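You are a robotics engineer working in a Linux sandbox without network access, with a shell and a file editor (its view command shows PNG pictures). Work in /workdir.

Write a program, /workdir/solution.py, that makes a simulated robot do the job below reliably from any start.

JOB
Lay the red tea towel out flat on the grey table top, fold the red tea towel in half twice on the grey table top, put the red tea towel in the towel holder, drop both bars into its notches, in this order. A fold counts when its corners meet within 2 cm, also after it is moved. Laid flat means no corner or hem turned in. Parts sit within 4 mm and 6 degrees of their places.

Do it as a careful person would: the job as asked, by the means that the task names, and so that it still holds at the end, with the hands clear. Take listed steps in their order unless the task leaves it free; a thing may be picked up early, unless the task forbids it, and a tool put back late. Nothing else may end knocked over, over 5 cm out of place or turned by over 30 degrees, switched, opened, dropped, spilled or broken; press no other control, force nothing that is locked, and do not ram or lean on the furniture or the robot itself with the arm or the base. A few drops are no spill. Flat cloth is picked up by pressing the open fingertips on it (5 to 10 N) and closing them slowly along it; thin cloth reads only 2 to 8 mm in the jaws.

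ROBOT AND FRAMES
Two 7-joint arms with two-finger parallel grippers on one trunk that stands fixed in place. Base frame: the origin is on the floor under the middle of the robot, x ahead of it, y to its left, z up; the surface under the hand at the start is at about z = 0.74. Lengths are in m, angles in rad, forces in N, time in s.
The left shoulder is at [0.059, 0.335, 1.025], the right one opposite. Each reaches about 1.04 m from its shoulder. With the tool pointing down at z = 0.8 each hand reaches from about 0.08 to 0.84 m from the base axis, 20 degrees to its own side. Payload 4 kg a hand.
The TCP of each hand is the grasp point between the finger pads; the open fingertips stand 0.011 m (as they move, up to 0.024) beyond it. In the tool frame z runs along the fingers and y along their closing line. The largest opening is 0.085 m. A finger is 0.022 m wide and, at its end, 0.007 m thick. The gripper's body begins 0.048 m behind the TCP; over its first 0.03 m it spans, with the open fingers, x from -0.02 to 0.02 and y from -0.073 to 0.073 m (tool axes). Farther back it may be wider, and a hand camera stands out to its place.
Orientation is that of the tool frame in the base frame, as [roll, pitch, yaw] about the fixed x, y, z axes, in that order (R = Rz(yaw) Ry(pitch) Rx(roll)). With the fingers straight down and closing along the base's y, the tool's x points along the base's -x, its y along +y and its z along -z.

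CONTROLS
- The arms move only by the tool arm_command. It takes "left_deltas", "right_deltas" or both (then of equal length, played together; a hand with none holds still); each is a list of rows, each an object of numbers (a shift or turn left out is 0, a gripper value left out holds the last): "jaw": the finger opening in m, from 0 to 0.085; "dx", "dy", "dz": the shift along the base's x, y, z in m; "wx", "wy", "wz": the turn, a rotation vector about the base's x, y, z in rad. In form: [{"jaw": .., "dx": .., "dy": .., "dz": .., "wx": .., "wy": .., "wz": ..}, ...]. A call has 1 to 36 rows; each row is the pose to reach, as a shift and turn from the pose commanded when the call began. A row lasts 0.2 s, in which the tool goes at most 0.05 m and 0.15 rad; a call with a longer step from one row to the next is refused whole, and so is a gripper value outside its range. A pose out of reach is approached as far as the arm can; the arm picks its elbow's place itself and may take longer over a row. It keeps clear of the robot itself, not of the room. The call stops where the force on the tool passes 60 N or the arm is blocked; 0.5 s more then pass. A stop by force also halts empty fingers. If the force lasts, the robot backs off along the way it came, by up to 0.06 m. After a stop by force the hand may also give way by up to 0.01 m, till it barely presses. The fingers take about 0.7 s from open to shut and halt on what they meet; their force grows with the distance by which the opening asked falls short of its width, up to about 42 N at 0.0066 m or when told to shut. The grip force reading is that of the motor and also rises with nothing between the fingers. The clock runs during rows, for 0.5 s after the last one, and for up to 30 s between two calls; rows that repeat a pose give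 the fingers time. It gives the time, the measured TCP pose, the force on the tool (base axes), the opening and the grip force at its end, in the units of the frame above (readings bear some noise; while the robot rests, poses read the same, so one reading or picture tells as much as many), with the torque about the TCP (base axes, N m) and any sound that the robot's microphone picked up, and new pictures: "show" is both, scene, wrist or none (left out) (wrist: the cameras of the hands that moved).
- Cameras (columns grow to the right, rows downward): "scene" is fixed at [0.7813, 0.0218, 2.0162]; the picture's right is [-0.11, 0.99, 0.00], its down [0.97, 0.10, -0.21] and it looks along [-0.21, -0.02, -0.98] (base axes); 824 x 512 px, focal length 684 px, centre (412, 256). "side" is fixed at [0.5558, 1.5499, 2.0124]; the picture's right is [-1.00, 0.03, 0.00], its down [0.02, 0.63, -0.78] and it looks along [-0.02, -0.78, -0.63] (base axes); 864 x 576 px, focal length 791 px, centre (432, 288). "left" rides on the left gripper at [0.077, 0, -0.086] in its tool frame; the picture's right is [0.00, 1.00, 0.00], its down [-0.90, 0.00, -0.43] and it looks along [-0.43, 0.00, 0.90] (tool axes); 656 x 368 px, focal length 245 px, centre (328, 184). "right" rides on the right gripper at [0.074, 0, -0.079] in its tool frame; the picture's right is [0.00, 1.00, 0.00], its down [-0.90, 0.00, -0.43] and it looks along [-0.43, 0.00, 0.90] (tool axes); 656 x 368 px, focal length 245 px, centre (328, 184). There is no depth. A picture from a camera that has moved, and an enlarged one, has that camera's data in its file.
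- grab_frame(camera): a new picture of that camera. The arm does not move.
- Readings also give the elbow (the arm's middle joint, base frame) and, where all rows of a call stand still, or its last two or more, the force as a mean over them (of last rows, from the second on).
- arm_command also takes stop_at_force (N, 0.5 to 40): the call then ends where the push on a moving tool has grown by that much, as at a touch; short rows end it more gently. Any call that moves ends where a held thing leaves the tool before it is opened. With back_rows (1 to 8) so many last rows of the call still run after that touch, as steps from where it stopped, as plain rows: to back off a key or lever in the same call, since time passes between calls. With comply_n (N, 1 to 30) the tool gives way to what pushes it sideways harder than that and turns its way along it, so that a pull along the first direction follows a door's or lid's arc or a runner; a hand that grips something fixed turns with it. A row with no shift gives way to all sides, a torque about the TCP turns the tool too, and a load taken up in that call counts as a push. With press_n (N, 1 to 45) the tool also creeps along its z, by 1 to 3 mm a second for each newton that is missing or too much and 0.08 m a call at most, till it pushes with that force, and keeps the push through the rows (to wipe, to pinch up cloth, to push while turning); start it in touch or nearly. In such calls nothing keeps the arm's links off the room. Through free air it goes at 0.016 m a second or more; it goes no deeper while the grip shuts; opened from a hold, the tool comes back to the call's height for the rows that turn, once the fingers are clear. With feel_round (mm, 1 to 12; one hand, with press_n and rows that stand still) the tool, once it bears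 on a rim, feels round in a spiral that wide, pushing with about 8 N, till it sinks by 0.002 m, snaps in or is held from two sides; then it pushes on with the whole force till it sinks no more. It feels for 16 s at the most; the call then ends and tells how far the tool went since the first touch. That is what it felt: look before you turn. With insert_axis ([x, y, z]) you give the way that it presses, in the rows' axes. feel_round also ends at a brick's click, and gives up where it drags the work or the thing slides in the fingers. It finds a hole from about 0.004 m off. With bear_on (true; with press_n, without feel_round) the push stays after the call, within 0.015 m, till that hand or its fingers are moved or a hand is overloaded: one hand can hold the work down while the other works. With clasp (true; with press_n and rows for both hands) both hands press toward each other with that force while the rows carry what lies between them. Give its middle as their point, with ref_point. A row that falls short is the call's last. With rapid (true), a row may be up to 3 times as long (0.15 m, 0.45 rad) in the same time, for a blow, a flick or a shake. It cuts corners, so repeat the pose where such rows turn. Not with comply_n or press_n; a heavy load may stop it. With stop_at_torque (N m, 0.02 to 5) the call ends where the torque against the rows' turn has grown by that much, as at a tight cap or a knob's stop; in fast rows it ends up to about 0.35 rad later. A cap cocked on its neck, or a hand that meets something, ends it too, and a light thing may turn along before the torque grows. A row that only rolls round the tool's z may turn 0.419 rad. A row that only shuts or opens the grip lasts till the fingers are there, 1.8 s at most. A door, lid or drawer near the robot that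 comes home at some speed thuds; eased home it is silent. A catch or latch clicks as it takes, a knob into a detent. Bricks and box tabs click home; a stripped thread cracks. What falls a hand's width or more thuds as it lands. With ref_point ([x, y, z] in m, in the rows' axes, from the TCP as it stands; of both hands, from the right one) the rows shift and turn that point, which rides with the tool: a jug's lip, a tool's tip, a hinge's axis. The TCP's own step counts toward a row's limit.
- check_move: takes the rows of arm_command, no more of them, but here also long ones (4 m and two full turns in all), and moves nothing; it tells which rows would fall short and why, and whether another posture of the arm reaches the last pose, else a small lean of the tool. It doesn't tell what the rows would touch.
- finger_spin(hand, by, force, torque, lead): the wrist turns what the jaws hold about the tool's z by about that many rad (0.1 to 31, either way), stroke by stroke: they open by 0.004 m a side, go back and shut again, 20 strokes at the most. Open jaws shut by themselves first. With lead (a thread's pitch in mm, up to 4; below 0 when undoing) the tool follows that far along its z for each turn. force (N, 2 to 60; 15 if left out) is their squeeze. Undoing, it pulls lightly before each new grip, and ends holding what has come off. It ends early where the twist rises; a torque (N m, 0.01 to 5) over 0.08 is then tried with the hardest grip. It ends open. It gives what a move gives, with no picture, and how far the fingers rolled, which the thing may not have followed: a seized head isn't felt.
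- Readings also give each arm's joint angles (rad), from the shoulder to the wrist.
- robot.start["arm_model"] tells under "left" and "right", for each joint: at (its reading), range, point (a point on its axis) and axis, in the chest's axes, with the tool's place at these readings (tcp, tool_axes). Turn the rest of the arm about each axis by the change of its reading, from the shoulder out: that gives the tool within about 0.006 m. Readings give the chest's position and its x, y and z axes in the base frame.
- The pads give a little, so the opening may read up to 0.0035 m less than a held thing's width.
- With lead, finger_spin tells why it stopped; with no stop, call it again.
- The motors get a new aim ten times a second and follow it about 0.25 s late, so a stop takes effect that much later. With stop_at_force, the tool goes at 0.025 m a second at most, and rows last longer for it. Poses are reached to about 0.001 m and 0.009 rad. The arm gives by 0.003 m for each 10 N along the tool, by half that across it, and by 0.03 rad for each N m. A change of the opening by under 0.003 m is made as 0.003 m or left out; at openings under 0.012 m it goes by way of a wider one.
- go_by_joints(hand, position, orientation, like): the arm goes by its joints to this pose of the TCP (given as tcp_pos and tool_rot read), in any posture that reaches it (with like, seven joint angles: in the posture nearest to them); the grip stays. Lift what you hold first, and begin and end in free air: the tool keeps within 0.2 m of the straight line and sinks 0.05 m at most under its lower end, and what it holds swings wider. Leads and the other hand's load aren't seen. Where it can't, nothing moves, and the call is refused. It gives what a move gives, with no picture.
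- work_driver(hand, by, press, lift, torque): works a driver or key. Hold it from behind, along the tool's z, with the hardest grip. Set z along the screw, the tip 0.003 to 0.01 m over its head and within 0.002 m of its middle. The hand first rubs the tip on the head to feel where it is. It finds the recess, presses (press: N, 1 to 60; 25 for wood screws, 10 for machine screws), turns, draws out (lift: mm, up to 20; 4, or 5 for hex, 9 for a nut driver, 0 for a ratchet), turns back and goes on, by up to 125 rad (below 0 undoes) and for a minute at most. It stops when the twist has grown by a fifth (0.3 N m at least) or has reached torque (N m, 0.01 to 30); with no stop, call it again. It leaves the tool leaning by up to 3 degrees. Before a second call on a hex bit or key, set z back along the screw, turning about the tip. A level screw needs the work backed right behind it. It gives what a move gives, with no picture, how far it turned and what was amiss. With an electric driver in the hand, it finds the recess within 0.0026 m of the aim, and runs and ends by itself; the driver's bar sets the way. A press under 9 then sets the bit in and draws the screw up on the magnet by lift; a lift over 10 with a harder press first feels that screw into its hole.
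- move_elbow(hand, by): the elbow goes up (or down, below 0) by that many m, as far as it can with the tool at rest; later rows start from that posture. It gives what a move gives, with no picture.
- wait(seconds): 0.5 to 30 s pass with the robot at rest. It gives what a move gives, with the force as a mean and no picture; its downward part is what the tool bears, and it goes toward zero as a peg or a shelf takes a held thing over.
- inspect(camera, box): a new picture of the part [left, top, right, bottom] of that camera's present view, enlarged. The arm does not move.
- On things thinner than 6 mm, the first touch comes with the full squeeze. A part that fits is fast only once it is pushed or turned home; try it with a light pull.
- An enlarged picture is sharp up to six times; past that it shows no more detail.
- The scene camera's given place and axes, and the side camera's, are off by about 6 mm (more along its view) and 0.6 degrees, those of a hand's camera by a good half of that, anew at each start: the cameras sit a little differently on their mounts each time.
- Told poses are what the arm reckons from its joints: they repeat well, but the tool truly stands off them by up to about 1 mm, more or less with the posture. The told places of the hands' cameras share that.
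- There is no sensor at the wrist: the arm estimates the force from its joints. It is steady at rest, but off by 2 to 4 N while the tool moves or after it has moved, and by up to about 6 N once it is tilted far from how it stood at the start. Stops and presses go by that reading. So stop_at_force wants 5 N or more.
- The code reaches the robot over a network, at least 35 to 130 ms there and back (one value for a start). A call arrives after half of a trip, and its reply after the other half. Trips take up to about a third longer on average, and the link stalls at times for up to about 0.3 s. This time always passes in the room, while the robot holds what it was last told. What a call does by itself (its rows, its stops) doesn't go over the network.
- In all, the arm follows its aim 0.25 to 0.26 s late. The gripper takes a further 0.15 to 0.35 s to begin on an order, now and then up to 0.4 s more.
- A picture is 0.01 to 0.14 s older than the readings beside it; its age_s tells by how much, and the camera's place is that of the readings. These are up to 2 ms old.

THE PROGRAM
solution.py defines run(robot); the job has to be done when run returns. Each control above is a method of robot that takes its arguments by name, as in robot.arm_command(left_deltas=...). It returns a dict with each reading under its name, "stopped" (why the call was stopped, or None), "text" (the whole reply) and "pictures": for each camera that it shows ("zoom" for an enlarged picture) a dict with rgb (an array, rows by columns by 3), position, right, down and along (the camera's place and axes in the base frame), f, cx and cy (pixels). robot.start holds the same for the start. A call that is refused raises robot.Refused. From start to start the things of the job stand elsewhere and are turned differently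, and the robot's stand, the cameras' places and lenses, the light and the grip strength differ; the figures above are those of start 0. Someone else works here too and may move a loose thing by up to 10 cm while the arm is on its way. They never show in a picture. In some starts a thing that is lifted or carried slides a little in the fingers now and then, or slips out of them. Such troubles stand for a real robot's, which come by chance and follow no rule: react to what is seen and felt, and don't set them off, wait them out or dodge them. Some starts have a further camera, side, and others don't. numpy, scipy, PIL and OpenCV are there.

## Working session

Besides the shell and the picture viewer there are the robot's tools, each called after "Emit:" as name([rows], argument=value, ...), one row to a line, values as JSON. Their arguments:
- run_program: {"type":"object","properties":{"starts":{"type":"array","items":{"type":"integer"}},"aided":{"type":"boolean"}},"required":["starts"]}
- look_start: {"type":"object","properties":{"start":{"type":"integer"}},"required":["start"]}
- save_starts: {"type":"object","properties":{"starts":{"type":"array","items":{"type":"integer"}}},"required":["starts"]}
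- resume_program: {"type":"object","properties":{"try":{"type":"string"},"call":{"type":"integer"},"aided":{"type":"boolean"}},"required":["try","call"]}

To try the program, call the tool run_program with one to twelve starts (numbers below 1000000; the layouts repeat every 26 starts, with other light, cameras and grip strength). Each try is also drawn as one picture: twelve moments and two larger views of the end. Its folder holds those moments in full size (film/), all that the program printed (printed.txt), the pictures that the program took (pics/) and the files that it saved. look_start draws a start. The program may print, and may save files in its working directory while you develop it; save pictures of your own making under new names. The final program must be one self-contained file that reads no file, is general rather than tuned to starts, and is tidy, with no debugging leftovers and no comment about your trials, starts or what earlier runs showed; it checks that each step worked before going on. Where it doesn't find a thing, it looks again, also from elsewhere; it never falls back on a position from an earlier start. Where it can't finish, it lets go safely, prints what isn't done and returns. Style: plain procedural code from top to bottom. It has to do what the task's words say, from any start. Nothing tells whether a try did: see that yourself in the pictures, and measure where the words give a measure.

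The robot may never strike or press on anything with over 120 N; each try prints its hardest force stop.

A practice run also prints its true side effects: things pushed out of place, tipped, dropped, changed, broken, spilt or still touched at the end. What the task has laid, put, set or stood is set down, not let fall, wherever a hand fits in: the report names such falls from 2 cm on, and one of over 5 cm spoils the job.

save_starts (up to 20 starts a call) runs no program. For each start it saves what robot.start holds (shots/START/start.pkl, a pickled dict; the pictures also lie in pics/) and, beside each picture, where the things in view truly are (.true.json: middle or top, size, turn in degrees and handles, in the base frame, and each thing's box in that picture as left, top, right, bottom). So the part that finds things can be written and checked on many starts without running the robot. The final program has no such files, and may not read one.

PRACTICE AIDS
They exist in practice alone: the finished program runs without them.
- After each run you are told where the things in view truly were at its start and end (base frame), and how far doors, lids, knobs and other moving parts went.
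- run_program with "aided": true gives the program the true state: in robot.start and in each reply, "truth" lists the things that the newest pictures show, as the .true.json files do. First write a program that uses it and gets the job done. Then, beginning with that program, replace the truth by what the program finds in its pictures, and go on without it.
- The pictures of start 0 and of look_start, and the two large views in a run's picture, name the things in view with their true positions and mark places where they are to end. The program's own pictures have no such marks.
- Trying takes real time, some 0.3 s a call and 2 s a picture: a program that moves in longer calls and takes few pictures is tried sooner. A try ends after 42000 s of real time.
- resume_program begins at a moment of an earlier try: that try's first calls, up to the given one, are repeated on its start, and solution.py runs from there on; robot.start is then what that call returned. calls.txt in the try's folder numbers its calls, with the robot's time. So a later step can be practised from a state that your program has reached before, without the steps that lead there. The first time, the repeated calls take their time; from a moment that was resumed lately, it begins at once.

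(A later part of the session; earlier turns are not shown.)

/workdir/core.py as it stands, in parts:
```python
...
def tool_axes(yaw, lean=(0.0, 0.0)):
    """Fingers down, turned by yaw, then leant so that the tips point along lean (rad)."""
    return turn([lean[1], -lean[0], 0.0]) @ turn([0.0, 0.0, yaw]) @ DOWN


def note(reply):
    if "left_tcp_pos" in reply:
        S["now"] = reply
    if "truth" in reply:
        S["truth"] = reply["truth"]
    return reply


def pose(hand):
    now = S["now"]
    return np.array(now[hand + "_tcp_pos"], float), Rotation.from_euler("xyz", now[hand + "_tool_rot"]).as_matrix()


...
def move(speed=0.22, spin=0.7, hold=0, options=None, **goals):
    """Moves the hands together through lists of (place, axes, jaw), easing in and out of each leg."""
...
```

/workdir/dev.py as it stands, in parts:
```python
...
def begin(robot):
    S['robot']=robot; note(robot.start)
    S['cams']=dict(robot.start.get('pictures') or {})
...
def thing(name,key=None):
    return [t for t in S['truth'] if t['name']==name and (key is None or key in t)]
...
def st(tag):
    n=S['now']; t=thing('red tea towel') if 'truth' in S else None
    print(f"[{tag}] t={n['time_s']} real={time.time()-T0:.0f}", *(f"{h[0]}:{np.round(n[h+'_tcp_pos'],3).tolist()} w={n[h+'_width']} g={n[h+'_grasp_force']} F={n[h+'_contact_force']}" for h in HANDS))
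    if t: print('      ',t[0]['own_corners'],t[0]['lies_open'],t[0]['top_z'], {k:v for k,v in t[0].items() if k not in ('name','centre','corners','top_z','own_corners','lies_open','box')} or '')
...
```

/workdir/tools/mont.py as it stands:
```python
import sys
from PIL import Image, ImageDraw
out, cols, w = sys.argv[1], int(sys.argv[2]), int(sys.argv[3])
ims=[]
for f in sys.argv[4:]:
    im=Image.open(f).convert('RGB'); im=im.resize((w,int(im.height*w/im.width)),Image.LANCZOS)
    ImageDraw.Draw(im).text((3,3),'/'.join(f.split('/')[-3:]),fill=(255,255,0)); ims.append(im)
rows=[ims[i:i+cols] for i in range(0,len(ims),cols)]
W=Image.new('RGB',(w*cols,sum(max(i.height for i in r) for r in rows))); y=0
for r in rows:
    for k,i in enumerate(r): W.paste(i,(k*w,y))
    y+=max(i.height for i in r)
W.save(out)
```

Emit:
run_program(starts=[0], aided=true)

```text
start 0: the program ran to its end; ended at 44 s after 17 calls; force stops 0; side effects: none; picture: runs/003_start0/film.png
truly, at the start (base frame, m): red tea towel middle [0.424, 0.136, 0.764], its own corners [[0.403, 0.217, 0.745], [0.323, 0.13, 0.741], [0.355, 0.019, 0.758], [0.584, 0.217, 0.746]], 20% lying open; grey table top top [0.578, 0.026, 0.74], turned -90.0 degrees; towel holder top [0.518, -0.274, 0.748], turned -90.0 degrees; dark wooden bar middle [0.284, -0.263, 0.751], turned -5.0 degrees; dark wooden bar middle [0.341, -0.274, 0.751], turned -180.0 degrees; towel holder middle [0.518, -0.274, 0.77], turned -90.0 degrees
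truly, at the end (base frame, m): red tea towel middle [0.568, 0.191, 0.746], its own corners [[0.791, 0.304, 0.749], [0.731, 0.037, 0.741], [0.402, 0.02, 0.745], [0.332, 0.273, 0.76]], 64% lying open; grey table top top [0.578, 0.026, 0.74], turned -90.0 degrees; towel holder top [0.518, -0.274, 0.748], turned -90.0 degrees; dark wooden bar middle [0.284, -0.263, 0.751], turned -5.0 degrees; dark wooden bar middle [0.341, -0.274, 0.751], turned -180.0 degrees; scrap dish middle [0.343, 0.634, 0.751], turned -90.0 degrees; towel holder middle [0.518, -0.274, 0.77], turned -90.0 degrees
-0.9, 6.2]
left_mean force: [-0.59, -0.57, 7.24]
left_moment: [0.07, -0.03, -0.11]
left_width: 0.0092
left_grasp_force: 40.8
left_joint angles: [0.051, 0.857, -0.335, 1.593, 0.365, 0.752, 1.107]
left_elbow: [0.3762, 0.3199, 1.3022]
right_tcp_pos: [0.3764, 0.0378, 0.7723]
right_tool_rot: [3.14, 0.0, 0.089]
right_contact_force: [-1.1, -1.2, -2.2]
right_mean force: [-1.24, -1.48, -2.12]
right_moment: [0.23, -0.09, -0.01]
right_width: 0.0505
right_grasp_force: 0.1
right_joint angles: [0.805, 0.768, -0.086, 1.707, 0.099, 0.672, -0.853]
right_elbow: [0.266, -0.124, 1.328]
left joints allow a turn about the tool's z of: [2.443, -5.061]
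chest position: [-0.0003, 0.0002, 1.0248]
chest axes: [[1.0, 0.0, 0.0001], [0.0, 1.0, 0.0], [-0.0001, 0.0, 1.0]]
[closed R] t=21.7 real=203 l:[0.558, 0.199, 0.765] w=0.0092 g=40.4 F=[-1.1, -0.9, 6.2] r:[0.377, 0.04, 0.766] w=0.0023 g=41.8 F=[-0.5, 0.7, 7.3]
       [[0.402, 0.217, 0.745], [0.323, 0.13, 0.741], [0.351, 0.034, 0.744], [0.562, 0.209, 0.768]] 0.2 0.806 
[lift] t=23.5 real=226 l:[0.556, 0.2, 0.847] w=0.0092 g=40.6 F=[0.4, 0.9, 0.7] r:[0.376, 0.036, 0.846] w=0.0023 g=42.3 F=[-0.3, -0.3, -2.0]
       [[0.402, 0.216, 0.744], [0.323, 0.13, 0.741], [0.35, 0.031, 0.824], [0.561, 0.208, 0.85]] 0.19 0.858 
[lift2] t=26.4 real=273 l:[0.5, 0.31, 1.099] w=0.0092 g=40.4 F=[1.1, 0.1, 0.2] r:[0.5, 0.07, 1.101] w=0.0023 g=42.1 F=[0.8, -0.8, 0.3]
       [[0.358, 0.236, 0.741], [0.381, 0.115, 0.741], [0.502, 0.044, 1.077], [0.503, 0.319, 1.103]] 0.19 1.11 
[lift3] t=32.2 real=357 l:[0.633, 0.312, 1.184] w=0.0092 g=40.5 F=[1.4, 0.3, 1.2] r:[0.598, 0.068, 1.161] w=0.0023 g=41.7 F=[0.2, 1.4, -1.3]
       [[0.635, 0.306, 0.741], [0.493, 0.092, 0.741], [0.607, 0.041, 1.139], [0.634, 0.317, 1.191]] 0.19 1.192 
[laid] t=40.7 real=463 l:[0.381, 0.314, 0.855] w=0.0092 g=40.8 F=[1.1, -1.0, 0.7] r:[0.365, 0.065, 0.841] w=0.0023 g=41.5 F=[0.5, 0.6, -2.5]
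       [[0.792, 0.304, 0.748], [0.73, 0.037, 0.741], [0.376, 0.039, 0.82], [0.383, 0.32, 0.862]] 0.62 0.863 
[open] t=42.7 real=480 l:[0.381, 0.315, 0.855] w=0.0502 g=0.1 F=[1.2, -0.2, 0.1] r:[0.366, 0.065, 0.842] w=0.0508 g=0.1 F=[-0.2, 0.7, -0.5]
       [[0.791, 0.304, 0.749], [0.731, 0.037, 0.741], [0.402, 0.02, 0.745], [0.332, 0.273, 0.76]] 0.64 0.772 
[up] t=44.0 real=485 l:[0.382, 0.315, 0.955] w=0.0502 g=0.1 F=[0.8, -0.1, 1.8] r:[0.366, 0.064, 0.942] w=0.0508 g=0.0 F=[-0.5, 1.4, 0.4]
       [[0.791, 0.304, 0.749], [0.731, 0.037, 0.741], [0.402, 0.02, 0.745], [0.332, 0.273, 0.76]] 0.64 0.772
```

```bash
cd /workdir; grep '^\[\|stopped\|press' runs/003_start0/printed.txt | head -8 | cut -c1-250; ls runs/003_start0/pics/*.png | xargs -n1 basename | tr '\n' ' '; cd runs/003_start0/pics;  python3 /workdir/tools/mont.py /tmp/m.png 3 520 $(ls *.png | grep -v ^000)
```

```text
[start] t=0.0 real=0 l:[0.433, 0.156, 1.097] w=0.0851 g=0.1 F=[-0.1, -0.3, 0.0] r:[0.475, -0.262, 1.024] w=0.0851 g=0.0 F=[0.2, -0.1, 0.0]
[above] t=5.2 real=15 l:[0.557, 0.198, 0.849] w=0.0505 g=0.1 F=[0.4, -2.2, -0.1] r:[0.377, 0.038, 0.85] w=0.0505 g=0.1 F=[-0.9, -0.2, 0.4]
[near] t=6.7 real=21 l:[0.557, 0.2, 0.772] w=0.0505 g=0.0 F=[0.2, -0.5, 0.2] r:[0.376, 0.038, 0.772] w=0.0505 g=0.1 F=[-1.3, -1.5, -2.1]
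   stopped: stopped in row 5 (left hand): the force on the tool changed by as much as was asked; the commanded pose now lies on the row's line, as far along as the tool got
[touch L] t=8.2 real=33 l:[0.557, 0.199, 0.762] w=0.0505 g=0.4 F=[1.3, -0.6, 1.8] r:[0.376, 0.038, 0.772] w=0.0505 g=0.1 F=[-1.3, -1.2, -2.1]
stopped in row 5 (left hand): the force on the tool changed by as much as was asked; the commanded pose now lies on the row's line, as far along as the tool got
[closed L] t=13.9 real=86 l:[0.558, 0.199, 0.765] w=0.0092 g=40.8 F=[-1.0, -0.9, 6.2] r:[0.376, 0.038, 0.772] w=0.0505 g=0.1 F=[-1.1, -1.2, -2.2]
[closed R] t=21.7 real=203 l:[0.558, 0.199, 0.765] w=0.0092 g=40.4 F=[-1.1, -0.9, 6.2] r:[0.377, 0.04, 0.766] w=0.0023 g=41.8 F=[-0.5, 0.7, 7.3]
000_left.png 000_right.png 000_scene.png 000_side.png 001_left.png 001_right.png 001_scene.png 004_left.png 005_left.png 007_right.png 009_zoom.png 010_left.png 010_right.png 011_zoom.png 012_left.png 012_right.png 013_zoom.png 014_left.png 014_right.png 014_scene.png 015_zoom.png 016_left.png 016_right.png 016_scene.png 018_left.png 018_right.png 018_scene.png 019_zoom.png 
```

View /tmp/m.png

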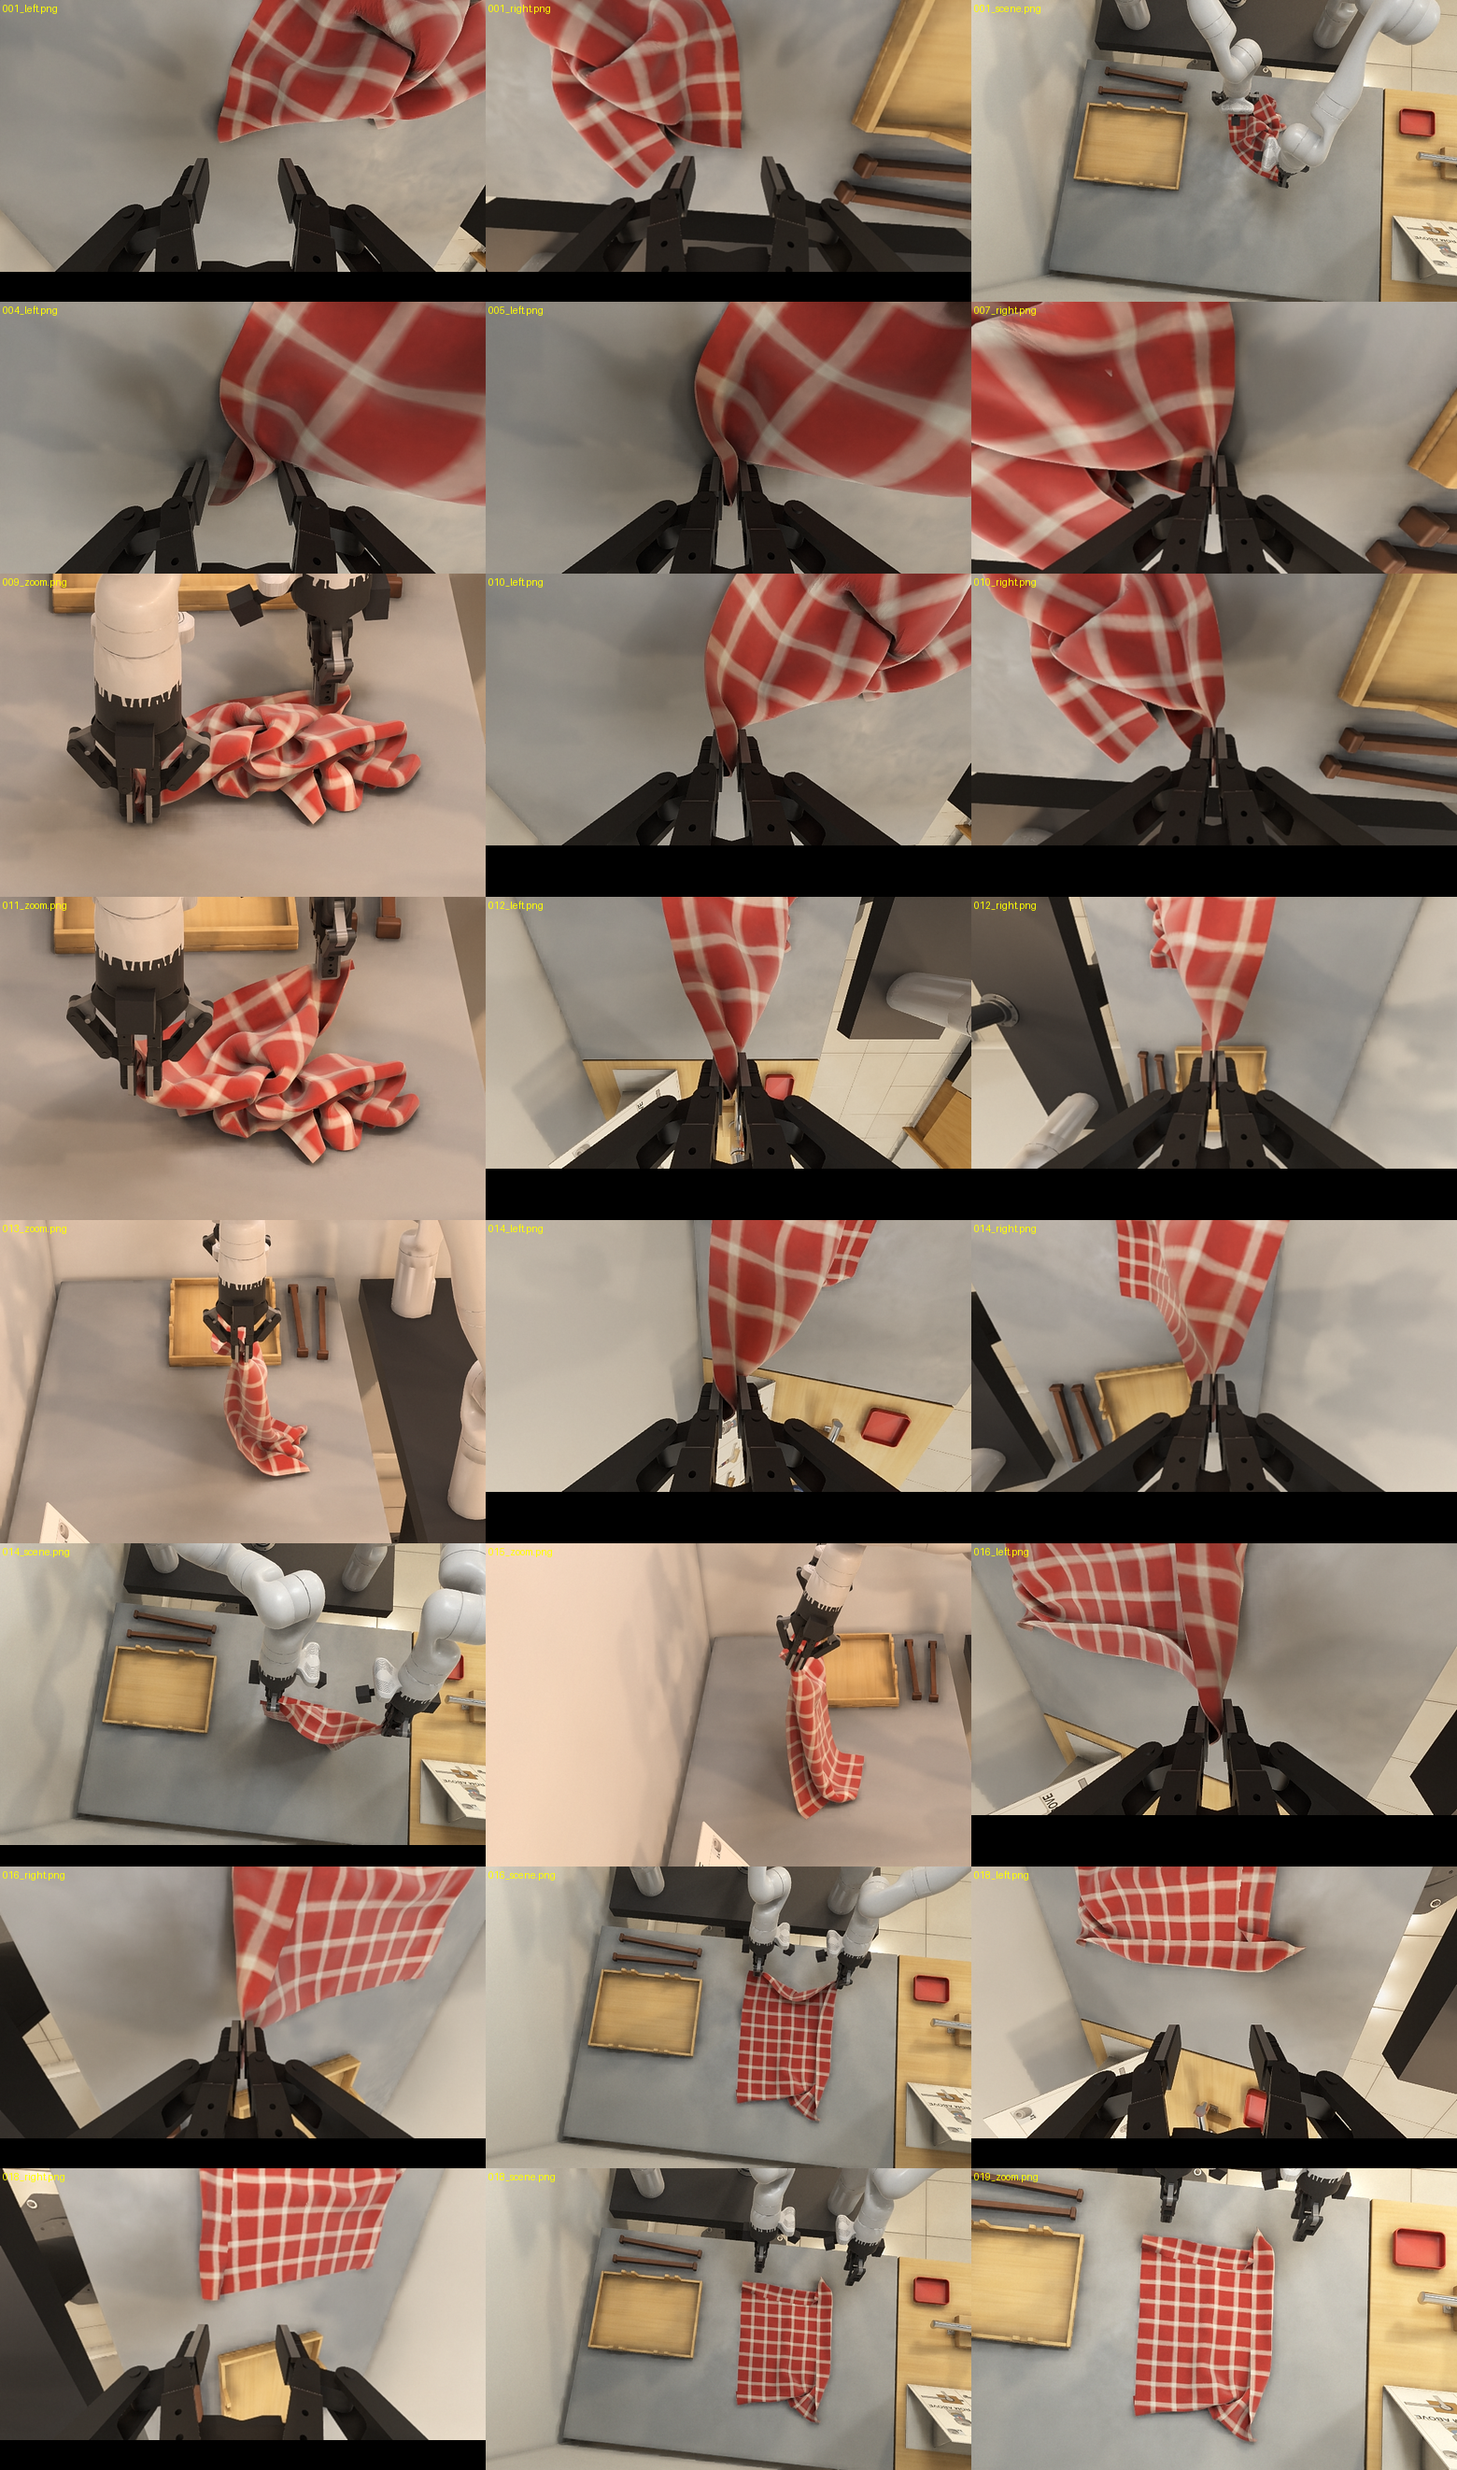

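```bash
cd /workdir
cat > solution.py <<'E'
exec(open('/workdir/core.py').read()); exec(open('/workdir/dev.py').read())
def run(robot):
    begin(robot); st('start'); print(time.time())
    c=np.array(thing('red tea towel')[0]['centre'])
    h='left' if c[1]>-0.02 else 'right'; o='right' if h=='left' else 'left'; s=1 if h=='left' else -1
    far=pose(o)[0].copy(); far[1]=-s*max(-s*far[1],-s*c[1]+0.33)
    move(**{h:([c[0]-0.04,c[1]+0.05*s,1.02],tool_axes(0),0.085),o:(far,tool_axes(0),0.085)},options=dict(show='wrist')); st('a')
    note(robot.inspect(camera=h,box=[130,0,526,222]))
    move(**{h:([c[0]-0.04,c[1]-0.03*s,1.02],tool_axes(0),0.085)},options=dict(show='wrist')); st('b')
    note(robot.inspect(camera=h,box=[130,0,526,222]))
    print(time.time())
E
```

```text
(no output)
```

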